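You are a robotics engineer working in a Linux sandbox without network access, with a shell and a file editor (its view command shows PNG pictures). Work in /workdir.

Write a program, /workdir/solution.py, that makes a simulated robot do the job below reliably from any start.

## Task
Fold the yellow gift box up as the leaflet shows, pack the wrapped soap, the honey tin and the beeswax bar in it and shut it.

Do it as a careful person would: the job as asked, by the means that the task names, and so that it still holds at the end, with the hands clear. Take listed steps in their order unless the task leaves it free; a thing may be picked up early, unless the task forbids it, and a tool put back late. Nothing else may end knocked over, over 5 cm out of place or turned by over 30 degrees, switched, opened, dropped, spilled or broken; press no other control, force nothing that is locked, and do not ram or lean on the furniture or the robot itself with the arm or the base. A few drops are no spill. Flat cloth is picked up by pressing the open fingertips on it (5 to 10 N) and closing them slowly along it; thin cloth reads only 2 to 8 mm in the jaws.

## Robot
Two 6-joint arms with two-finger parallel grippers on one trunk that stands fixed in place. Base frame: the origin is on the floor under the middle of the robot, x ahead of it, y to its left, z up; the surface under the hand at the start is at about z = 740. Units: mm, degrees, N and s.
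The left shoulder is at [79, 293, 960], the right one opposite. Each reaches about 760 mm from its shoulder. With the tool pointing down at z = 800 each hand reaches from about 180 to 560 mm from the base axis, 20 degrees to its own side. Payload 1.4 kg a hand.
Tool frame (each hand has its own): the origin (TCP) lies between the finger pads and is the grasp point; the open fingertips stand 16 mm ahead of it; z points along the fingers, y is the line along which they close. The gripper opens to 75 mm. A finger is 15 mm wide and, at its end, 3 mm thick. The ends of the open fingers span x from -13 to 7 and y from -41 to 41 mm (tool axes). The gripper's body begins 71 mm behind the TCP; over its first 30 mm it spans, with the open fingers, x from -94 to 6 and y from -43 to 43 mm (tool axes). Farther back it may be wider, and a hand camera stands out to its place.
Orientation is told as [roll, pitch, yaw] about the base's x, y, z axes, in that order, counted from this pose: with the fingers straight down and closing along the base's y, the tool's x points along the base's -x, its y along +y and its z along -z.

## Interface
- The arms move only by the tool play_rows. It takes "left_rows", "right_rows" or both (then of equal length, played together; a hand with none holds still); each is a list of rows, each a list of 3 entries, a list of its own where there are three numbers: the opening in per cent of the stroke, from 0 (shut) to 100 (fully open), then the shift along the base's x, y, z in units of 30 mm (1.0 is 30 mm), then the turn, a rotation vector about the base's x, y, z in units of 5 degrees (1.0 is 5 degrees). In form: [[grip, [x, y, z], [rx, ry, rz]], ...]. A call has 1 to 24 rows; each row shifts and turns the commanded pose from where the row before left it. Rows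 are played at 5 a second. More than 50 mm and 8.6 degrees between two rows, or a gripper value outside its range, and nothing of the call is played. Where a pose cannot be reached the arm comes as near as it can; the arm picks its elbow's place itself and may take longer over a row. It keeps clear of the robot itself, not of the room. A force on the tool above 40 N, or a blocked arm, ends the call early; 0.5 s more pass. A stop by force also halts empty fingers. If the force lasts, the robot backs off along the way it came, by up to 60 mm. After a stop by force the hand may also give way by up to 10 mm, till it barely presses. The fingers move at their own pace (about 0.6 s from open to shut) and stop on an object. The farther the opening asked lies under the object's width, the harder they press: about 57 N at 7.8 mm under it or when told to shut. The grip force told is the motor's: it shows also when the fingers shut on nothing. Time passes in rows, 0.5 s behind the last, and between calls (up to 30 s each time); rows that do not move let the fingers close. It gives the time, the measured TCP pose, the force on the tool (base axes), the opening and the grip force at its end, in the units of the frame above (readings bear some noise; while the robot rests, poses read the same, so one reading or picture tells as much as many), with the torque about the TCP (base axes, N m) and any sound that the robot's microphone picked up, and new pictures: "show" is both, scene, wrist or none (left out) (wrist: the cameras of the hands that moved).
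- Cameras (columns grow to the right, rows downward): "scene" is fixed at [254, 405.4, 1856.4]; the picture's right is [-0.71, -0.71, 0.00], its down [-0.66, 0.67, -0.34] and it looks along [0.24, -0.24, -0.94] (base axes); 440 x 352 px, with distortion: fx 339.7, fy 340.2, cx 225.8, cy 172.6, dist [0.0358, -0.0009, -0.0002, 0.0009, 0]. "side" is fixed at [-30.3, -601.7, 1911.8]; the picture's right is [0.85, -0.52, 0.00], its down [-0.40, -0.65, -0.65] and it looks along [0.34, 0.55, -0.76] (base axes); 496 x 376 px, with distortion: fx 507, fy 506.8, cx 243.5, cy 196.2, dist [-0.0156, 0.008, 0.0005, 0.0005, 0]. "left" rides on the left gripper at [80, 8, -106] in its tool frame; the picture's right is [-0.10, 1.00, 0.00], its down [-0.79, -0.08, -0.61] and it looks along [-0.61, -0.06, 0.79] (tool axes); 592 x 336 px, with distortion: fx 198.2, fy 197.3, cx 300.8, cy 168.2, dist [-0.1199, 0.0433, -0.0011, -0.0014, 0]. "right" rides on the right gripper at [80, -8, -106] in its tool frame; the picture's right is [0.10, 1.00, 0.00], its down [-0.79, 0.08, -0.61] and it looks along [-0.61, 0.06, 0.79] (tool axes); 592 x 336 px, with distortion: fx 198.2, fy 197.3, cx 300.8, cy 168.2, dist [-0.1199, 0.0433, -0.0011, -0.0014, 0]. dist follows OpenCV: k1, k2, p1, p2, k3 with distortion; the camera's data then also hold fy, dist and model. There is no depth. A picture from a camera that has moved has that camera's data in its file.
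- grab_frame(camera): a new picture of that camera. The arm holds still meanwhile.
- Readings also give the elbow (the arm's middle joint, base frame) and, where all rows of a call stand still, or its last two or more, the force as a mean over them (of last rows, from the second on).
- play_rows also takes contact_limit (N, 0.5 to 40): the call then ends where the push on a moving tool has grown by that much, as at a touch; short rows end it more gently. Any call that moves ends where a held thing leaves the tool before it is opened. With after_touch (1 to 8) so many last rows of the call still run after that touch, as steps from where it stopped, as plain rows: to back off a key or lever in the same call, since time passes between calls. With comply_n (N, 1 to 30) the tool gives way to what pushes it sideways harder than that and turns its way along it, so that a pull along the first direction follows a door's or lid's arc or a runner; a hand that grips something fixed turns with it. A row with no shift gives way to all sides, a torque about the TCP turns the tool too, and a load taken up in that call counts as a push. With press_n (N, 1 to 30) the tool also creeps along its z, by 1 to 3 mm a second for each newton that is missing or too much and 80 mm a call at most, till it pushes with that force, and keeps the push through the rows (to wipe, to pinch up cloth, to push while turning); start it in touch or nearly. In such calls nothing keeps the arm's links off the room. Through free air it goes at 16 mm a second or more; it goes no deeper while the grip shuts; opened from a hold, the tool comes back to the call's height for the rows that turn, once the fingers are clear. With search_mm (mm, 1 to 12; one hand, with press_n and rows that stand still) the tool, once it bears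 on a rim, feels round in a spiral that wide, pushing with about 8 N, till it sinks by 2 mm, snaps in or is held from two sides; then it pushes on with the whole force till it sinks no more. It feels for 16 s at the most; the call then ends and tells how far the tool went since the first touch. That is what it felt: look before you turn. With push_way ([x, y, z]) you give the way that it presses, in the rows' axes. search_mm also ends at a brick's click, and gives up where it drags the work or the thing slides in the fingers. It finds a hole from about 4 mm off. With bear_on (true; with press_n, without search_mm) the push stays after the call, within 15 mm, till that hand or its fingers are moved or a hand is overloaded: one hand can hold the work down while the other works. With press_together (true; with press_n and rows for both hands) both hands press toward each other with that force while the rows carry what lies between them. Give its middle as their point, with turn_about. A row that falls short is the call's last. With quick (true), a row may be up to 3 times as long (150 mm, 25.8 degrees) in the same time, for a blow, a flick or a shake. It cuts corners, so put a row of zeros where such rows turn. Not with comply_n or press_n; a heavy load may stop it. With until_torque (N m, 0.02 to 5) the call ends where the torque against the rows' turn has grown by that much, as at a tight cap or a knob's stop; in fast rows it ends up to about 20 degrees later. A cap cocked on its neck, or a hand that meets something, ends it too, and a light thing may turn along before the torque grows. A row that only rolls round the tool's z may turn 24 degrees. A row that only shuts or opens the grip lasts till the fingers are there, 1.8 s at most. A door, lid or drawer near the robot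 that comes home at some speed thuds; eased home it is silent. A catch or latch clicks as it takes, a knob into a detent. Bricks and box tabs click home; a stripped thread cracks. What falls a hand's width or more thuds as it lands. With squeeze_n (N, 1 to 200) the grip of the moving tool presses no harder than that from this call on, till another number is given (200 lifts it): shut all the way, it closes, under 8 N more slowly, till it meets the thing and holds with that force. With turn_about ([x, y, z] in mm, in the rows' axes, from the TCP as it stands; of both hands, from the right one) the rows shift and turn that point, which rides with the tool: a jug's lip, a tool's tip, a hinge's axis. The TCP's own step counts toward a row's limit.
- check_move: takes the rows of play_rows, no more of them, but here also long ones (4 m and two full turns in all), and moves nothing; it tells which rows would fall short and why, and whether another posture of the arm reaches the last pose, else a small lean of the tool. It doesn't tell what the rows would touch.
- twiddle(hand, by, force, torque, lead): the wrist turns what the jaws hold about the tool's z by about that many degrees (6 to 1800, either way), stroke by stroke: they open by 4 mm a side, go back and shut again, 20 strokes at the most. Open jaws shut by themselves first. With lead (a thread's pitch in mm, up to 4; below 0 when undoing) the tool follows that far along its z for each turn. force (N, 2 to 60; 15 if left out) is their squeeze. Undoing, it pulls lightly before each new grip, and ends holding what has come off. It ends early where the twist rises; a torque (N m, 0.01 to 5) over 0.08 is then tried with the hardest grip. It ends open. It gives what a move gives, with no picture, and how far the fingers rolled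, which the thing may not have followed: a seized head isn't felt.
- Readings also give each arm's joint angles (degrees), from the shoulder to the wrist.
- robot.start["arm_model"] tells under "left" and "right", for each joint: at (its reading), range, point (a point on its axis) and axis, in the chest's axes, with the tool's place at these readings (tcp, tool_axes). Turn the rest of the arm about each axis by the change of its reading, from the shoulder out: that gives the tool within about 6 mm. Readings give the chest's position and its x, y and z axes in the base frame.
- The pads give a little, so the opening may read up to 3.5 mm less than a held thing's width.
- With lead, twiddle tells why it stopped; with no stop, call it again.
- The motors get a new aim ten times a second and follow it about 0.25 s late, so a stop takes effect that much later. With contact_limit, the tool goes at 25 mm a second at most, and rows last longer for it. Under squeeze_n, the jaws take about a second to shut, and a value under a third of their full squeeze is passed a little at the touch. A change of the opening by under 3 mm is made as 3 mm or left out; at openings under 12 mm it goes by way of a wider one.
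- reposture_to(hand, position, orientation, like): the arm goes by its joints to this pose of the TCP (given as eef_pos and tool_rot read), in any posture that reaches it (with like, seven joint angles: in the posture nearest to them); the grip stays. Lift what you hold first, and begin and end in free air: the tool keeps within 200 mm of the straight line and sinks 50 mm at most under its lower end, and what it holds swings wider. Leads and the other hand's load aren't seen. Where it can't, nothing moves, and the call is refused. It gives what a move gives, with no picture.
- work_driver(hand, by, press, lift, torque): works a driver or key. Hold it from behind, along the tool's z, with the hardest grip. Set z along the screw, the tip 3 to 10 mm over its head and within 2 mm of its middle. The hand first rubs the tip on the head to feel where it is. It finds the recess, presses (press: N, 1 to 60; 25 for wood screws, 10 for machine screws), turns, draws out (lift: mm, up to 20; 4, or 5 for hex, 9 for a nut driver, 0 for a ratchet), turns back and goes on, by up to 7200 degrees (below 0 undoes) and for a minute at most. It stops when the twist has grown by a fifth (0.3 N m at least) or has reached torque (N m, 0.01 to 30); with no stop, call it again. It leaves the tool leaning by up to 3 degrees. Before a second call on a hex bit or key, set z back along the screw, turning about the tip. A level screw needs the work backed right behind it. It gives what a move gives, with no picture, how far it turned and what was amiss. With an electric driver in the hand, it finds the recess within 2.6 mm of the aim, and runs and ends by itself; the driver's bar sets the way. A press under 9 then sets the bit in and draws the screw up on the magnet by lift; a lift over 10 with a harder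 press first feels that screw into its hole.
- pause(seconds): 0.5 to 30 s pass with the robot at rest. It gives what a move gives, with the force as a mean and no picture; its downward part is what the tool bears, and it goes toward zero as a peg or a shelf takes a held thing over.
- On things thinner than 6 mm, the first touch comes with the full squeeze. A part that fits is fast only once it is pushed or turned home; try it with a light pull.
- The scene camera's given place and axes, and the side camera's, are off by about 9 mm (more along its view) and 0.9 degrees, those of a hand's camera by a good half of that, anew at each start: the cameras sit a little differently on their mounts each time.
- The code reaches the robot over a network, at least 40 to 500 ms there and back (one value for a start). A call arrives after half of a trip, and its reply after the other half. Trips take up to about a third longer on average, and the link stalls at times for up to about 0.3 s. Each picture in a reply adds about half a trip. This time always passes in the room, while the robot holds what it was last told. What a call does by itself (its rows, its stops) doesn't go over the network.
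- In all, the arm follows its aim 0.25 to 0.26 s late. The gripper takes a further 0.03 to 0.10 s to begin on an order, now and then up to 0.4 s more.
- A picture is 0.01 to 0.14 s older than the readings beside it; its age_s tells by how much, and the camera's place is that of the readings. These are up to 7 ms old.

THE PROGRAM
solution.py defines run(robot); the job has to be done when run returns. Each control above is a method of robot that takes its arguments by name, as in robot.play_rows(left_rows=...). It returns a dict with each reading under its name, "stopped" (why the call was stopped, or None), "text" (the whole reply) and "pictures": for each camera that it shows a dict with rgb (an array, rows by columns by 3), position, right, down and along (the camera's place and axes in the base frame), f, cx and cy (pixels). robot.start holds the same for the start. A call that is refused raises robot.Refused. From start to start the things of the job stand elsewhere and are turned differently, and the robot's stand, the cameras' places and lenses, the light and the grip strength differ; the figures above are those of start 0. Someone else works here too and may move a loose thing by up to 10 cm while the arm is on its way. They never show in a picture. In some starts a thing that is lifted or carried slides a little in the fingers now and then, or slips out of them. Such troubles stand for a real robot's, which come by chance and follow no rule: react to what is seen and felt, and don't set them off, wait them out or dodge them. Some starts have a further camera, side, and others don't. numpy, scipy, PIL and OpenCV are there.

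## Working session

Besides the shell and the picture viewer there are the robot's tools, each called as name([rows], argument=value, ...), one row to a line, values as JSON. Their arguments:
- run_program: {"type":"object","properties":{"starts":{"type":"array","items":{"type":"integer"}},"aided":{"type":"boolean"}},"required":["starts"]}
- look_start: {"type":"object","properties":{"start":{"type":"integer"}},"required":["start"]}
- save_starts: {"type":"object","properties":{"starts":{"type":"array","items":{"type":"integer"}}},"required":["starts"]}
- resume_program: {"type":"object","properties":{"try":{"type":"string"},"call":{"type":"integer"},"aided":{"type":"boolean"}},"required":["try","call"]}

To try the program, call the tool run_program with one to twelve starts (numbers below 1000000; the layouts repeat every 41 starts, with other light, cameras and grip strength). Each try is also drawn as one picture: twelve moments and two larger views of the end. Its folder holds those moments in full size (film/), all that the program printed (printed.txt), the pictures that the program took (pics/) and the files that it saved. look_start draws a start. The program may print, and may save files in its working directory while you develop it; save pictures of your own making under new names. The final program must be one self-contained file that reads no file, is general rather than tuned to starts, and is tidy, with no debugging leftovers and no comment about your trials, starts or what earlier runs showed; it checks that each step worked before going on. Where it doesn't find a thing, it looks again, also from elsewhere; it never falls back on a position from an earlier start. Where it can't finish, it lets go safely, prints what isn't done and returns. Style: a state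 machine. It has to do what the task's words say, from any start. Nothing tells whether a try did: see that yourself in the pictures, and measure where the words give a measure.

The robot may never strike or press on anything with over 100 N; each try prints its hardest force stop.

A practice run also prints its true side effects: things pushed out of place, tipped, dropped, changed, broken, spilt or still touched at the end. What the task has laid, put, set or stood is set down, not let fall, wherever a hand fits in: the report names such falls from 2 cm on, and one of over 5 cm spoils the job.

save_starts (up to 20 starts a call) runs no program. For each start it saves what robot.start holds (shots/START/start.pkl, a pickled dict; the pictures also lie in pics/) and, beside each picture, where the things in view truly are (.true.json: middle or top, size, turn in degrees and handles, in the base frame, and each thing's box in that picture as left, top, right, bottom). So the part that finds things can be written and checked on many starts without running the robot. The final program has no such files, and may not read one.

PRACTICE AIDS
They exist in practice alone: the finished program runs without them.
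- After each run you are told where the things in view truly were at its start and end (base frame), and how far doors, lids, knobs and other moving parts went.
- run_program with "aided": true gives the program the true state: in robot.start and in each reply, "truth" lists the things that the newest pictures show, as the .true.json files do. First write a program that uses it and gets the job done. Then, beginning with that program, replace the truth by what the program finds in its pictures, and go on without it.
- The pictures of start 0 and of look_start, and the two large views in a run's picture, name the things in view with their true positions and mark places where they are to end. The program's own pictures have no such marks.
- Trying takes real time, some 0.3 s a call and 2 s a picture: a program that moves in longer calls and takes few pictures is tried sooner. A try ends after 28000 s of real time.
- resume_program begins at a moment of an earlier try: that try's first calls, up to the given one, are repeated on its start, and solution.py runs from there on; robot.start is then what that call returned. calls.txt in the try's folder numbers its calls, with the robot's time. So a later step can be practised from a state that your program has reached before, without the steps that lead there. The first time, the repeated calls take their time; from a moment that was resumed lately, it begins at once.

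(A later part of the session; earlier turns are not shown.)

```bash
cd /workdir; ls; wc -l *.py
```

```text
b.sh
cal1.pkl
cal1.py
cal2.pkl
cal2.py
cal3.py
dump0.py
e1.py
e10.py
e11.py
e12.py
e13.py
e14.py
e15.py
e16.py
e17.py
e2.py
e3.py
e4.py
e5.py
e6.py
e7.py
e8.py
e9.py
fing.pkl
fing.py
geo0.py
handview.py
kin.py
lay.py
leaf.py
mont.py
o1.py
o2.py
o3.py
outl.py
outl2.py
pics
reach.py
runs
shots
slot.py
solution.py
start0
stiff.py
tri.py
v
xbox.py
xcal.py
xlib.py
xlib2.py
xops.py
    22 cal1.py
    42 cal2.py
    54 cal3.py
     8 dump0.py
    16 e1.py
    21 e10.py
    13 e11.py
     5 e12.py
    12 e13.py
     9 e14.py
    10 e15.py
    14 e16.py
     8 e17.py
    28 e2.py
    52 e3.py
    15 e4.py
    18 e5.py
    30 e6.py
    18 e7.py
     5 e8.py
    17 e9.py
    58 fing.py
    18 geo0.py
    17 handview.py
    21 kin.py
    17 lay.py
    37 leaf.py
    23 mont.py
    11 o1.py
     6 o2.py
    15 o3.py
    45 outl.py
    49 outl2.py
    12 reach.py
    16 slot.py
   358 solution.py
    21 stiff.py
    13 tri.py
    67 xbox.py
    21 xcal.py
    70 xlib.py
    94 xlib2.py
    97 xops.py
  1503 total
```

```bash
cd /workdir; cat b.sh; cat xlib.py; cat xcal.py; cat xlib2.py
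```

```text
#!/bin/bash
# ./b.sh eN.py [run]   (run: embed that run's saved states so that a resume at a st() time needs no resync)
{ if [ -n "$2" ]; then echo "import base64,pickle;STATES=pickle.loads(base64.b64decode('$(base64 -w0 runs/$2*/states.pkl)'))"; else echo "STATES={}"; fi
cat xlib.py xcal.py xbox.py xlib2.py xops.py $1; } > solution.py
import numpy as np, cv2, pickle, math
from scipy.spatial.transform import Rotation as Rot
np.set_printoptions(precision=1,suppress=True,linewidth=200)
R0=np.diag([-1.,1,-1])
def rpy2R(r): return Rot.from_euler('xyz',r,degrees=True).as_matrix()@R0
def R2rpy(R): return Rot.from_matrix(R@R0).as_euler('xyz',degrees=True)
def rv(v): return Rot.from_rotvec(v,degrees=True).as_matrix()
def logR(R): return Rot.from_matrix(R).as_rotvec(degrees=True)
class X:
    def __init__(s,robot):
        s.r=robot; s.last=robot.start; s.cmd={}; s.grip={}; s.n=0
        for h in('left','right'):
            s.cmd[h]=s.meas(h); s.grip[h]=min(100,s.last[h+'_finger_gap']/.75)
    def meas(s,h): return np.array(s.last[h+'_eef_pos'],float), rpy2R(s.last[h+'_tool_rot'])
    def show(s,tag=''):
        for h in('left','right'):
            p,R=s.meas(h)
            print(tag,'t',s.last['t'],h,'pos',p,'rot',R2rpy(R),'err',p-s.cmd[h][0],logR(R@s.cmd[h][1].T),'F',s.last[h+'_wrist_force'],'gap',s.last[h+'_finger_gap'],s.last['stopped'] or '')
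    def go(s,left=None,right=None,step=30,rstep=7,n=None,**kw):
        T={h:t for h,t in(('left',left),('right',right)) if t is not None}
        N=1
        D={}
        for h,t in T.items():
            p=s.cmd[h][0] if t[0] is None else np.array(t[0],float)
            R=s.cmd[h][1] if t[1] is None else (np.array(t[1]) if np.ndim(t[1])==2 else rpy2R(t[1]))
            if len(t)>2: s.grip[h]=t[2]
            D[h]=(p-s.cmd[h][0],logR(R@s.cmd[h][1].T)); s.cmd[h]=(p,R)
            N=max(N,math.ceil(np.linalg.norm(D[h][0])/step),math.ceil(np.linalg.norm(D[h][1])/rstep))
        N=n or N
        left=N
        while left>0:
            k=min(24,left); left-=k
            a={h+'_rows':[[float(s.grip[h]),(D[h][0]/N/30).tolist(),(D[h][1]/N/5).tolist()]]*k for h in T}
            s.last=s.r.play_rows(**a,**kw)
            if s.last['stopped']: print('STOP',s.last['text']); break
        return s.last
    def pic(s,cam,name):
        r=s.r.grab_frame(camera=cam); p=r['pictures'][cam]
        pickle.dump((p,{k:v for k,v in s.last.items() if k!='pictures'},r.get('truth')),open(name+'.pkl','wb'))
        return p
def ik(h,p,R):
    """joint angles (6) and margin (deg; <0 unreachable)"""
    sg=1 if h=='left' else -1
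    W=np.asarray(p,float)-166.5*R[:,2]-44*R[:,0]-[60,300*sg,960]
    az=math.atan2(W[1],W[0]); u=np.array([math.cos(az),math.sin(az),0]); n=np.array([-u[1],u[0],0])
    z=R[:,2]; pitch=math.atan2(-z@u,-z[2]); roll=math.asin(np.clip(z@n,-1,1))
    d=-math.sin(pitch)*u-math.cos(pitch)*np.array([0,0,1.]); J=W-73.8*d
    r,zz=J@u-20,J[2]; L=math.hypot(r,zz); L1,L2=264,252.2
    c=(L1*L1+L*L-L2*L2)/(2*L1*L)
    over=L-(L1+L2)
    a=math.acos(np.clip(c,-1,1)); q2=math.atan2(r,zz)-a
    e=np.array([r-L1*math.sin(q2),zz-L1*math.cos(q2)])
    q3=math.degrees(math.atan2(e[0],e[1])-q2)+13.76; q2=math.degrees(q2)
    q4=math.degrees(pitch)+180-q2-q3
    x0=-math.cos(pitch)*u+math.sin(pitch)*np.array([0,0,1.])
    q6=-math.degrees(math.atan2(np.cross(x0,R[:,0])@z,x0@R[:,0]))
    q=np.array([-sg*math.degrees(az),q2,q3,q4,90+sg*math.degrees(roll),sg*q6])
    lo=np.array([-148,-88,25,-88,2,-118]);hi=np.array([173,118,175,88,178,118])
    return q,min((q-lo).min(),(hi-q).min(),-over if over>0 else 99)
def cam_model(p):
    K=np.array([[p['f'],0,p['cx']],[0,p['fy'],p['cy']],[0,0,1]]); Rc=np.array([p['right'],p['down'],p['along']])
    U,_,V=np.linalg.svd(Rc); return K,np.array(p['dist']),U@V,np.array(p['position'])
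def proj(P,K,D,Rc,C):
    Q=(np.atleast_2d(P)-C)@Rc.T; x=Q[:,:2]/Q[:,2:]; r2=(x**2).sum(1,keepdims=True)
    xd=x*(1+D[0]*r2+D[1]*r2**2)+np.c_[2*D[2]*x[:,0]*x[:,1]+D[3]*(r2[:,0]+2*x[:,0]**2),D[2]*(r2[:,0]+2*x[:,1]**2)+2*D[3]*x[:,0]*x[:,1]]
    return xd*[K[0,0],K[1,1]]+K[:2,2]
def rays(uv,K,D,Rc):
    x=cv2.undistortPointsIter(np.float64(uv).reshape(-1,1,2),K,D,None,None,(3,50,1e-9)).reshape(-1,2)
    d=np.c_[x,np.ones(len(x))]@Rc
    return d/np.linalg.norm(d,axis=1,keepdims=True)
CAL={'dq': [[-0.861, -0.76, 0.914, 1.7, 1.948, -1.921], [-0.372, -0.579, 0.824, 1.901, 0.885, -5.936], [0.153, -0.94, 0.468, 3.739, -1.391, 3.831], [-1.064, -0.597, 1.24, 1.083, 3.566, -1.008], [-0.601, -0.158, 0.967, 0.849, 1.524, 0.794], [-0.176, -0.237, -0.127, 0.51, 1.0, -1.081]], 'base': [[9.979, -1.789, -4.519], [4.894, -0.186, -12.031], [14.737, 5.74, -6.011], [4.93, -2.209, -5.837], [6.765, -0.606, -2.82], [2.674, -0.427, -4.249]], 'tilt': [[-0.201, -1.373], [0.825, -2.353], [0.016, -0.623], [0.362, -1.548], [-0.057, -1.656], [0.392, -1.138]], 'sag': [[0.0, 0.089, 0.042, 1.018, 1.911, 0.0], [0.0, 0.113, 0.002, 0.335, 2.069, 0.0], [0.0, 0.085, -0.041, 0.899, 0.731, 0.0], [0.0, 0.103, -0.005, 0.205, 1.146, 0.0], [0.0, 0.086, 0.018, 0.759, 1.654, 0.0], [0.0, 0.055, 0.187, 0.193, 1.521, 0.0]]}
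def chain(h,q):
    sg=1 if h=='left' else -1
    Rz=rv([0,0,-sg*q[0]]);n=Rz[:,1];p0=np.array([60,300*sg,960.]);p1=p0+Rz@[20,0,0]
    p2=p1+Rz@rv([0,q[1],0])@[0,0,264];p3=p2+Rz@rv([0,q[1]+q[2]-13.76,0])@[0,0,252.2]
    R=Rz@rv([0,q[1]+q[2]+q[3]-180,0]);p4=p3+R@[0,0,-73.8];a5=R[:,0];R=R@rv([sg*(q[4]-90),0,0])
    return np.array([p0,p1,p2,p3,p4,p4]),np.array([[0,0,1.],n,n,n,a5,R[:,2]]),R
def grav(h,q):
    P,A,R=chain(h,q)
    ms=[(1.47,(P[1]+P[2])/2,1),(.98,(P[2]+P[3])/2,2),(.47,P[3]*.4+P[4]*.6,3),(.4,P[4],4),(.7,P[4]-70*R[:,2],5)]
    return np.array([sum(np.cross(c-P[j],[0,0,-9.81e-3*m])@A[j] for m,c,k in ms if k>=j) for j in range(6)])
def tilt(az,t,yaw):
    """tool leaning t deg so that the fingers point toward azimuth az"""
    return rv(np.array([math.sin(math.radians(az)),-math.cos(math.radians(az)),0])*t)@rpy2R([0,0,yaw])
def fk(h,q):
    sg=1 if h=='left' else -1
    Rz=rv([0,0,-sg*q[0]]);p=np.array([60,300*sg,960.])+Rz@[20,0,0]
    p=p+Rz@rv([0,q[1],0])@[0,0,264];p=p+Rz@rv([0,q[1]+q[2]-13.76,0])@[0,0,252.2]
    R=Rz@rv([0,q[1]+q[2]+q[3]-180,0]);p=p+R@[0,0,-73.8]
    R=R@rv([sg*(q[4]-90),0,0])@rv([0,0,sg*q[5]])@R0
    return p+R@[44,0,166.5],R
def true_of(h,P,R,st=0):
    g=2*st+(h=='right');q=ik(h,P,R)[0];Pj,A,_=chain(h,q);dq=np.array(CAL['dq'][g])+np.array(CAL['sag'][g])*grav(h,q)
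    for j in range(5,-1,-1): r=rv(A[j]*dq[j]);R=r@R;P=Pj[j]+r@(P-Pj[j])
    r=rv([*CAL['tilt'][g],0]);return Pj[0]+r@(P-Pj[0])+CAL['base'][g],r@R
def read_of(h,P,R):
    p,r=P,R
    for i in range(4): a,b=true_of(h,p,r);p=p+P-a;r=R@b.T@r
    return p,r
SH={'front wall':'F','back wall':'B','right outer wall':'RO','left outer wall':'LO','right wall top':'RT','left wall top':'LT','right inner wall':'RI','left inner wall':'LI','right front ear':'RFe','left front ear':'LFe','right back ear':'RBe','left back ear':'LBe','lid':'Lid','tuck flap':'Tk','right lid wing':'RW','left lid wing':'LW'}

KP=np.array([80,80,80,12,10,10.])
def jac(h,q,pt):
    P,A,_=chain(h,q);sg=1 if h=='left' else -1;A=A*np.array([-sg,1,1,1,sg,sg])[:,None]
    return np.cross(A,pt-P).T/1000
class Y(X):
    """works in the box frame with the fingertip as the point; goal=(p,R,F)"""
    def __init__(s,robot,box=(371,201,-10)):
        X.__init__(s,robot)
        s.S={}
        old=[v for k,v in STATES.items() if abs(k-robot.start['t'])<.05]
        if old: s.__dict__.update(old[0]);s.k=0;print('restored');return
        if robot.start['t']>0:
            for h in s.cmd: s.last=robot.reposture_to(hand=h,position=list(robot.start[h+'_eef_pos']),orientation=list(robot.start[h+'_tool_rot']))
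            s.last['truth']=s.last.get('truth') or robot.start['truth']
        s.tip={h:np.array([0,0,16.]) for h in s.cmd};s.k=0;s.setbox(box);s.off={h:np.zeros(6) for h in s.cmd}
    def setbox(s,box=None):
        if box is None:
            th={t['name'][16:]:t for t in s.last['truth'] if t['name'].startswith('yellow')};b=th[''];box=(*b['centre'][:2],b['yaw']+90)
        old=(s.c,s.Rb) if hasattr(s,'goal') else None
        s.c=np.array([box[0],box[1],740.]);s.Rb=rv([0,0,box[2]])
        if old is None: s.goal={h:(*s.where(h),np.zeros(3)) for h in s.cmd}
        else: s.goal={h:(s.Rb.T@(old[0]+old[1]@p-s.c),s.Rb.T@old[1]@R,s.Rb.T@old[1]@F) for h,(p,R,F) in s.goal.items()}
    def where(s,h):
        P,R=true_of(h,*s.meas(h));return s.Rb.T@(P+R@s.tip[h]-s.c),s.Rb.T@R
    def force(s,h):
        P,R=s.meas(h);q=ik(h,P,R)[0];J=jac(h,q,P+R@s.tip[h]);e=np.radians(ik(h,*s.cmd[h])[0]-q);w=1/np.array([.25,.6,.4,.05,.05,.04])
        return s.Rb.T@np.linalg.lstsq(J.T*w[:,None],KP*e*w,rcond=None)[0]
    def tq(s,h,p,R,F=np.zeros(3)):
        R=s.Rb@R;pt=s.c+s.Rb@np.array(p,float);q,m=ik(h,*read_of(h,pt-R@s.tip[h],R))
        q=q+np.degrees(jac(h,q,pt).T@(s.Rb@F)/KP)
        if m<0 or ik(h,*fk(h,q))[1]<0: raise RuntimeError('UNREACH %s %s %s'%(h,p,q))
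        return q
    def play(s,Q,**kw):
        rows={h:[] for h in Q}
        for h in Q:
            for q,g in Q[h]:
                P,R=fk(h,q);rows[h].append([float(g),((P-s.cmd[h][0])/30).tolist(),(logR(R@s.cmd[h][1].T)/5).tolist()]);s.cmd[h]=(P,R)
        for i in range(0,len(rows[h]),24):
            s.last=s.r.play_rows(**{h+'_rows':rows[h][i:i+24] for h in Q},**kw)
            t=[l for l in s.last['text'].split('\n') if not l.startswith(('t:','left_','right_','chest','left joints','right joints','truth'))]
            if t: print('TEXT',t)
            if 'now the measured' in s.last['text'] or 'out of reach' in s.last['text']:
                for hh in Q: s.cmd[hh]=s.meas(hh);s.goal[hh]=(*s.where(hh),np.zeros(3));s.off[hh]=np.zeros(6)
                break
    def path(s,step=20,rstep=6,**W):
        """W[h]=list of (p,R,grip,F); None keeps; same length for both hands"""
        kw={k:W.pop(k) for k in list(W) if k not in('left','right')}
        Q={h:[] for h in W}
        for i in range(len(next(iter(W.values())))):
            N=1;T={}
            for h in W:
                w=list(W[h][i])+[None]*4;g=s.goal[h];T[h]=[g[j] if v is None else np.array(v,float) for j,v in enumerate((w[0],w[1],w[3]))]
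                if w[2] is not None: s.grip[h]=w[2]
                N=max(N,math.ceil(np.linalg.norm(T[h][0]-g[0])/step),math.ceil(np.linalg.norm(logR(T[h][1]@g[1].T))/rstep),math.ceil(np.linalg.norm(T[h][2]-g[2])/2.5))
            for k in range(1,N+1):
                for h in W:
                    g=s.goal[h];t=T[h];a=k/N
                    Q[h].append((s.tq(h,g[0]+(t[0]-g[0])*a,rv(logR(t[1]@g[1].T)*a)@g[1],g[2]+(t[2]-g[2])*a)+s.off[h],s.grip[h]))
            s.goal.update(T)
        s.play(Q,**kw)
    def to(s,h,p=None,R=None,grip=None,F=None,settle=0,**kw):
        s.path(**{h:[(p,R,grip,F)]},**kw)
        for i in range(settle):
            if np.linalg.norm(s.goal[h][0]-s.where(h)[0])<.9: break
            s.off[h]=s.off[h]+.8*(s.tq(h,*s.goal[h][:2])-ik(h,*s.meas(h))[0]);s.path(**{h:[()]})
    def by(s,h,d,**kw): s.to(h,s.goal[h][0]+d,**kw)
    def jto(s,h,p,R=None):
        s.off[h]=np.zeros(6);q1=s.tq(h,p,R) if R is not None else np.array(p,float)
        q0=ik(h,*s.cmd[h])[0];n=max(2,int(abs(q1-q0).max()/3.5)+1)
        s.play({h:[(q0+(q1-q0)*i/n,s.grip[h]) for i in range(1,n+1)]})
        s.goal[h]=(np.array(p,float),R,np.zeros(3)) if R is not None else (*s.where(h),np.zeros(3))
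    def st(s,tag,h='left',cams=()):
        s.S[s.last['t']]=pickle.loads(pickle.dumps({k:getattr(s,k) for k in('cmd','grip','off','goal','tip','c','Rb')}));pickle.dump(s.S,open('states.pkl','wb'));tag='%.1f_%s'%(s.last['t'],tag)
        tr=s.last.get('truth') or []
        for c in cams:
            r=s.r.grab_frame(camera=c);tr=list(tr)+r['truth'];pickle.dump((r['pictures'][c],{k:v for k,v in s.last.items() if k!='pictures'},r['truth']),open('p%02d_%s_%s.pkl'%(s.k,tag,c),'wb'))
        s.k+=bool(cams)
        a={SH[t['name'][16:]]:round(t['now'],1) for t in tr if 'now' in t and t['name'][16:] in SH}
        b=[t for t in tr if t['name']=='yellow gift box']
        print(tag,h[0],s.where(h)[0],'goal',s.goal[h][0],'F',s.force(h),' '.join('%s=%.1f'%kv for kv in sorted(a.items()) if abs(kv[1])>.3), (*map(int,b[-1]['centre']),int(b[-1]['yaw']+90),b[-1]['tilt']) if b else '')
def retip(y,h,tip):
    p,R,F=y.goal[h];tip=np.array(tip,float);y.goal[h]=(p+R@(tip-y.tip[h]),R,F);y.tip[h]=tip
def ang(y,n): return [t for t in y.last['truth'] if t['name']=='yellow gift box '+n][0]['now']
def gp(y,h='left'): print('   gap',y.last[h+'_finger_gap'],'gf',y.last[h+'_gripper_force'],'rpy',R2rpy(y.where(h)[1]),'M',y.last[h+'_moment'],'Fr',y.last[h+'_wrist_force'])
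```

```bash
cd /workdir; cat xbox.py; cat xops.py
```

```text
def _pan():
    P={'base':(None,None,None,[(-51.5,-88.3),(51.5,-88.3),(51.5,88.3),(-51.5,88.3)]),
     'F':('base',(-51.5,0),(-1,0),[(-51.5,-84.9),(-51.5,84.9),(-125,84.9),(-125,10),(-118,7),(-115,0),(-118,-7),(-125,-10),(-125,-84.9)]),
     'B':('base',(51.5,0),(1,0),[(51.5,-84.9),(124.7,-84.9),(124.7,84.9),(51.5,84.9)]),
     'Lid':('B',(124.7,0),(1,0),[(124.7,-77),(224,-77),(224,77),(124.7,77)]),
     'Tk':('Lid',(224,0),(1,0),[(224,-73),(277,-71),(287,-63),(291,-52),(291,52),(287,63),(277,71),(224,73)])}
    for n,s in(('L',1),('R',-1)):
        m=lambda pts,a=1:[(a*x,s*y) for x,y in pts]
        ear=[(53.5,84.9),(53.5,126),(58,132),(106,132),(121.5,108),(122.5,84.9)]
        P[n+'Fe']=('F',(0,s*84.9),(0,s),m(ear,-1));P[n+'Be']=('B',(0,s*84.9),(0,s),m(ear))
        P[n+'W']=('Lid',(0,s*77),(0,s),m([(127,77),(127,86),(137,111),(153,130),(168,140),(186,141.5),(193,140),(214,80),(215,77)]))
        P[n+'O']=('base',(0,s*88.3),(0,s),m([(-52.5,88.3),(52.5,88.3),(52.5,161.4),(-52.5,161.4)]))
        P[n+'T']=(n+'O',(0,s*161.4),(0,s),m([(-52.5,161.4),(52.5,161.4),(52.5,168.1),(-52.5,168.1)]))
        P[n+'I']=(n+'T',(0,s*168.1),(0,s),m([(-48,168.1),(48,168.1),(46,240),(-46,240)]))
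    return P
PAN=_pan()
def frames(a):
    T={}
    for n,(par,pt,d,_) in PAN.items():
        if par is None: T[n]=(np.eye(3),np.array([0,0,1.5]));continue
        R=rv(np.cross([*d,0],[0,0,1.])*a.get(n,0));p=np.array([*pt,0.]);Rp,tp=T[par];T[n]=(Rp@R,tp+Rp@(p-R@p))
    return T
def onp(a,n,x,y,z=0): R,t=frames(a)[n];return R@[x,y,z]+t
def cloud(h,gap):
    C={};zs=np.arange(16,-56,-6.);th=np.interp(-zs,[-16,13,55],[3,7,24]);xf=np.interp(-zs,[-16,17,50,55],[-8,-22,-47,-60])
    C['fing']=np.array([(x,s*(gap/2+t*k),z) for z,t,f in zip(zs,th,xf) for x in np.linspace(f,7,3) for k in(0,1) for s in(1,-1) if z<0])
    C['tip']=np.array([(x,s*(gap/2+t*k),z) for z,t,f in zip(zs,th,xf) for x in np.linspace(f,7,3) for k in(0,1) for s in(1,-1) if z>=0])
    g=lambda X,Y_,Z:np.array(np.meshgrid(X,Y_,Z)).reshape(3,-1).T
    C['body']=np.r_[g(np.linspace(-94,6,11),np.linspace(-43,43,9),[-71,-85,-100]),g(np.linspace(-94,7,11),np.array([-1,-.5,.5,1])*(gap/2+24),[-60,-68]),
      np.array([(-44+29*math.cos(a),29*math.sin(a),z) for a in np.arange(0,6.2,.5) for z in range(-110,-210,-15)])]
    s=8 if h=='left' else -8
    C['cam']=np.r_[g([66,80,96],s+np.array([-21,0,21]),[-102,-115,-128]),g(np.arange(-10,70,10),[s-6,s+6],[-120])]
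    return C
def clear(h,p,R,gap,a,tip=(0,0,16)):
    """least distance of each hand part to each panel (box frame)"""
    T=frames(a);out={}
    for part,Q in cloud(h,gap).items():
        Q=(Q-tip)@R.T+p;out[part,'table']=Q[:,2].min()
        for n,(Rn,tn) in T.items():
            L=(Q-tn)@Rn;V=np.array(PAN[n][3],float);E=np.roll(V,-1,0)-V;W=L[:,None,:2]-V
            u=np.clip((W*E).sum(2)/(E*E).sum(1),0,1);d=np.linalg.norm(W-u[...,None]*E,axis=2).min(1)
            cr=((W[...,1]>0)!=(np.roll(W[...,1],-1,1)>0))&(W[...,0]<E[:,0]*W[...,1]/np.where(E[:,1]==0,1e-9,E[:,1]))
            d[cr.sum(1)%2==1]=0;out[part,n]=np.hypot(d,L[:,2]).min()-1.5
    return out
def near(o,lim=8,skip=('tip',)): return ' '.join('%s/%s:%d'%(*k,v) for k,v in o.items() if v<lim and k[0] not in skip)
def margin(h,box,p,R,tip=(0,0,16)):
    Rb=rv([0,0,box[2]]);R=Rb@R;q,m=ik(h,np.array([box[0],box[1],740])+Rb@np.array(p,float)-R@np.array(tip,float),R)
    return min(m,*[math.hypot(max(J[0]-140,0),max(J[2]-890,0))-40 for J in chain(h,q)[0][3:5]])
def caps(h,box,p,R,tip=(0,0,16)):
    """arm as spheres (x,y,z,r) in the base frame"""
    Rb=rv([0,0,box[2]]);R=Rb@R;P=np.array([box[0],box[1],740])+Rb@np.array(p,float)-R@np.array(tip,float)
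    q=ik(h,P,R)[0];J,A,_=chain(h,q);S=[]
    def seg(a,b,r,n=5): S.extend([*(a+(b-a)*t),r] for t in np.linspace(0,1,n))
    seg(J[1],J[2],45,7);seg(J[2],J[3],40,7);seg(J[3],J[4],38,3);u=A[4]
    seg(J[4],J[4]+65*u,35,3);seg(P+R@[-44,0,-190],P+R@[-44,0,-100],32,4)
    for yy in(-25,25): seg(P+R@[-76,yy,-82],P+R@[-12,yy,-82],27,3)
    seg(P+R@[0,0,-118],P+R@[80,0,-115],12,4);seg(P+R@[80,-10,-115],P+R@[80,10,-115],22,2);seg(P+R@[0,0,8],P+R@[-18,0,-45],12,3)
    return np.array(S)
def apart(a,b): return (np.linalg.norm(a[:,None,:3]-b[None,:,:3],axis=2)-a[:,None,3]-b[None,:,3]).min()
def lean(vx,vy,yaw):
    """fingers pointing along (tan vx, tan vy, -1)"""
    v=np.tan(np.radians([vx,vy]));return tilt(math.degrees(math.atan2(v[1],v[0])),math.degrees(math.atan(np.hypot(*v))),yaw)
def grasp(a,n,x,y,dx,dy,cam):
    """tool pose pinching panel n with the tips at (x,y), fingers pointing along (dx,dy) in the flat blank; cam=+-1 picks the camera side"""
    R,t=frames(a)[n];z=np.array([dx,dy,0.])/math.hypot(dx,dy);yy=np.array([0,0,1.*cam])
    return R@[x,y,0]+t,R@np.c_[np.cross(yy,z),yy,z]
def ud(a): return math.cos(math.radians(a)),math.sin(math.radians(a))
Z=np.array([0,0,1.]);NF=np.zeros(3)
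def angles(y): return {SH[t['name'][16:]]:t['now'] for t in y.last['truth'] if 'now' in t and t['name'][16:] in SH}
def wait(y,t): y.last=y.r.pause(seconds=t)
def park(y,h,g=0):
    y.grip[h]=g;retip(y,h,[0,0,16]);sg=1 if h=='left' else -1
    y.jto(h,y.Rb.T@(np.array([300,330*sg,990])-y.c),y.Rb.T@tilt(0,0,0))
def hold(y,h,p,R,N=14):
    y.grip[h]=0;retip(y,h,[0,0,16]);p=np.array([*p,3.]);up=-R[:,2]
    y.jto(h,p+80*up,R);y.to(h,p+10*Z,settle=2);y.to(h,p);y.to(h,F=-N*Z);y.st('hold',h)
def unhold(y,h):
    y.to(h,F=NF);y.by(h,-80*y.goal[h][1][:,2])
def adopt(y,h):
    y.off[h]=np.zeros(6);y.goal[h]=(*y.where(h),y.goal[h][2])
def crease(y,h,p,d,sg,pit,roll=35,N=15,T=3):
    """p: anchor point, d: unit direction to the free edge, sg: +1 if the anchor is the +y finger"""
    d=np.array([*d,0.]);ax=np.cross(d,Z);yaw=math.degrees(math.atan2(-sg*d[1],-sg*d[0]))-90
    R=rv(ax*-2.2)@rv([0,0,yaw])@tilt(0,pit,0);tx=0 if not pit else 7*np.sign(pit)
    p=np.array([*p,1.5])+39*d;y.grip[h]=100;retip(y,h,[tx,0,16])
    y.jto(h,p-90*R[:,2],R);y.to(h,p+10*Z,settle=2);y.to(h,p);y.to(h,F=-N*Z);y.st('down',h);gp(y,h)
    adopt(y,h);retip(y,h,[tx,31*sg,16]);y.to(h);gp(y,h)
    for i in range(3):
        g=y.last[h+'_finger_gap'];y.path(**{h:[(None,None,76)]},squeeze_n=8);gp(y,h)
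        if y.last[h+'_finger_gap']>g-1: break
    retip(y,h,[tx,sg*(y.last[h+'_finger_gap']/2+1.5),16]);R=y.goal[h][1]
    y.to(h,None,rv(ax*6)@R,rstep=2);y.st('start',h);gp(y,h)
    y.to(h,None,rv(ax*roll)@R,rstep=4);wait(y,T);y.st('rolled',h);gp(y,h)
    y.path(**{h:[(None,None,100)]},squeeze_n=200);y.to(h,F=NF);y.by(h,-50*y.goal[h][1][:,2]);y.to(h,y.goal[h][0]-60*R[:,2],R);y.st('creased',h);retip(y,h,[0,0,16]);y.setbox()
def drag(y,h,to,N=14):
    y.grip[h]=100;y.jto(h,[0,0,60],tilt(0,0,0));y.to(h,[0,0,3]);y.to(h,F=-N*Z)
    d=y.Rb.T@(np.array([*to,740])-y.c);u=d/np.linalg.norm(d)
    y.to(h,F=N*(.45*u-Z));y.st('pull');y.by(h,d,step=10);y.st('dragged');y.to(h,F=-N*Z);y.to(h,F=NF);y.by(h,80*Z);y.st('up',cams=[h]);y.setbox()
def pinchF(y,h,cam=1,yy=30,t=0,r=40,dF=3):
    y.setbox();y.grip[h]=45;retip(y,h,[0,0,16]);F=angles(y).get('F',80)
    p,R=grasp({'F':F+dF},'F',-51.5-r,yy,*ud(t),cam)
    y.jto(h,p-110*R[:,2],R);y.to(h,p-45*R[:,2],settle=2);y.to(h,p);y.to(h,grip=0,squeeze_n=40);y.st('pinched',h);gp(y,h)
    return p,R
def carry(y,h,to):
    g=y.goal[h];y.setbox(to);y.to(h,g[0]+Z,g[1],step=12,rstep=3,settle=2);y.st('carried',h)
def letgo(y,h,d=110,g=45,cams=()):
    y.to(h,F=NF);y.to(h,grip=g,squeeze_n=200);y.by(h,-d*y.goal[h][1][:,2]);y.st('let',h,cams=cams);y.setbox()
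def about(p,R,c,v): r=rv(v);return np.array(c)+r@(p-c),r@R
HS={1:'left',-1:'right'};SN={1:'L',-1:'R'}
def holdF(y,s,t=30,N=6):
    h=HS[s];p,R=pinchF(y,h,s,s*50,-s*t,r=42,dF=1);return p,R
def mix(Ra,Rb,t): return rv(logR(Rb@Ra.T)*min(1,max(0,t)))@Ra
def ear(y,s,w,Ra,Rb,top=135,T=4):
    h=HS[s];a=angles(y);A={w:a.get(w,{'F':80,'B':66}[w])};n=SN[s]+w+'e';x=(51.5+26)*(1 if w=='B' else -1);y.grip[h]=0;retip(y,h,[0,0,16])
    P=lambda e,t=7:onp({**A,n:e},n,x,s*121,-t)
    Fn=lambda e:frames({**A,n:e})[n][0][:,2]*(.4+e/100)
    y.jto(h,P(0,25)-80*Ra[:,2],Ra);y.to(h,P(0,25),settle=1)
    y.path(**{h:[(P(e),mix(Ra,Rb,(e-30)/75),None,Fn(e)) for e in range(0,top+1,15)]});y.st('ear',h);y.to(h,settle=2);wait(y,T);y.st('ear',h)
    y.off[h]*=0;y.path(**{h:[(P(e),None,None,NF) for e in(110,85)]+[(P(80)-70*Rb[:,2],)]});y.st('out',h)
RE=lambda s,a,t:rv([0,0,s*a])@rv([-s*t,0,0])@R0
def ears(y,s):
    ear(y,s,'F',RE(s,5,45),RE(s,15,45));ear(y,s,'B',RE(s,8,56),RE(s,40,56))
def raiseflap(y,s,p0,R0_,top=97,be=25):
    h=HS[s];o=HS[-s];n=SN[s];x0=5
    y.to(o,F=NF);y.to(o,*about(p0,R0_,[0,-88*s,0],[6*s,0,0]));y.st('tilted',o)
    G=lambda O,T:grasp({n+'O':O,n+'T':T,n+'I':T},n+'I',x0,s*200,*ud(-s*(90-be)),-s)
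    y.grip[h]=54;retip(y,h,[0,20*s,16]);R=G(10,10)[1];u=R[:,2]*[1,1,0];u/=np.linalg.norm(u);p=np.array([x0,s*205,9])
    y.jto(h,p-62*u-70*R[:,2],R);y.to(h,p-62*u,settle=2);y.to(h,p);y.st('forked',h)
    y.to(o,p0,R0_);y.to(o,F=-6*Z)
    retip(y,h,[0,0,16]);y.to(h,*G(10,10),grip=0,squeeze_n=40);y.st('pinch',h);gp(y,h)
    y.path(**{h:[G(a,max(0,11-a/6)) for a in(20,35,50,65,80,top)]});y.st('up',h);y.to(h,settle=1);wait(y,4);y.st('up',h)
    y.off[h]*=0;y.path(**{h:[G(a,0) for a in(80,65,55)]});y.to(h,grip=45,squeeze_n=200);y.by(h,-60*y.goal[h][1][:,2]);y.st('raised',h)
def upq(q,dz):
    a,b=np.radians([q[1],q[1]+q[2]-13.76]);r=264*math.sin(a)+252.2*math.sin(b)-.35*dz;z=264*math.cos(a)+252.2*math.cos(b)+dz
    L=min(math.hypot(r,z),510);q2=math.atan2(r,z)-math.acos((264**2+L*L-252.2**2)/(2*264*L));q3=180-math.degrees(math.acos((264**2+252.2**2-L*L)/(2*264*252.2)))+13.76
    q2=math.degrees(q2);return np.array([q[0],q2,q3,min(84,q[1]+q[2]+q[3]-q2-q3),q[4],q[5]])
def rise(y,h,dz=100): y.jto(h,upq(ik(h,*y.cmd[h])[0],dz))
def roll(y,s,O0,be=22,x0=8,sq=30):
    h=HS[s];n=SN[s];gap=62;y.grip[h]=gap/.75;retip(y,h,[0,-s*(gap/2+2),16])
    R=lambda t:rv([-s*t,0,0])@tilt(0,be,0)
    A=lambda O,T:{n+'O':O,n+'T':T,n+'I':T}
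    P=lambda O,T,t=4,r=48:onp(A(O,T),n+'I',x0,s*(168.1+r),-t)
    Fn=lambda O,T:frames(A(O,T))[n+'I'][0][:,2]*1.0
    y.jto(h,P(O0,0,22)-80*R(45)[:,2],R(45));y.to(h,P(O0,0,22),settle=1)
    y.path(**{h:[(P(O,T),R(t),None,Fn(O,T)) for O,T,t in((O0,0,45),(60,4,35),(80,8,15),(87,18,5))]});y.st('r1',h)
    y.path(**{h:[(P(O,T),R(t),None,Fn(O,T)) for O,T,t in((88,28,0),(88,37,0),(88,46,0))]});y.st('r2',h,cams=[h])
    retip(y,h,[0,0,16]);yc=lambda g:[x0,s*(92-g/2)]
    y.to(h,[*yc(gap),55],F=-1*Z);y.st('r3',h)
    y.to(h,[*yc(gap),35]);y.st('r4',h,cams=[h])
    y.to(h,[*yc(40),28],grip=40/.75,F=NF);y.st('r5',h);gp(y,h)
    y.to(h,[*yc(26),24],grip=26/.75);y.st('r6',h);gp(y,h)
def latch(y,s,x0):
    h=HS[s]
    y.to(h,[x0,s*85,28],grip=0,squeeze_n=200);y.st('sq',h);gp(y,h)
    for f in(10,3): y.path(**{h:[(),(),()]},squeeze_n=f)
    y.st('eased',h);gp(y,h)
    y.to(h,F=-15*Z);y.st('dn',h);gp(y,h)
    y.to(h,F=NF);y.to(h,grip=40,squeeze_n=200);y.by(h,-100*y.goal[h][1][:,2]);y.st('latched',h)
def earhold(y,s,B0,pit=40):
    h=HS[s];y.grip[h]=60;retip(y,h,[0,0,16])
    G=lambda B:about(np.array([22,s*84.9,52.]),tilt(0,pit,0),[51.5,0,1.5],[0,90-B,0])
    p,R=G(B0);y.jto(h,p-90*R[:,2]-[0,s*6,0],R);y.to(h,p-50*R[:,2]-[0,s*6,0],settle=1);y.to(h,p-[0,s*6,0]);y.to(h,p,grip=0,squeeze_n=40);y.st('earpinch',h);gp(y,h)
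    for B in(70,76,82,88,92):
        if B>B0: y.to(h,*G(B),F=-Z*(B-65)/3);y.st('B%d'%B,h)
```

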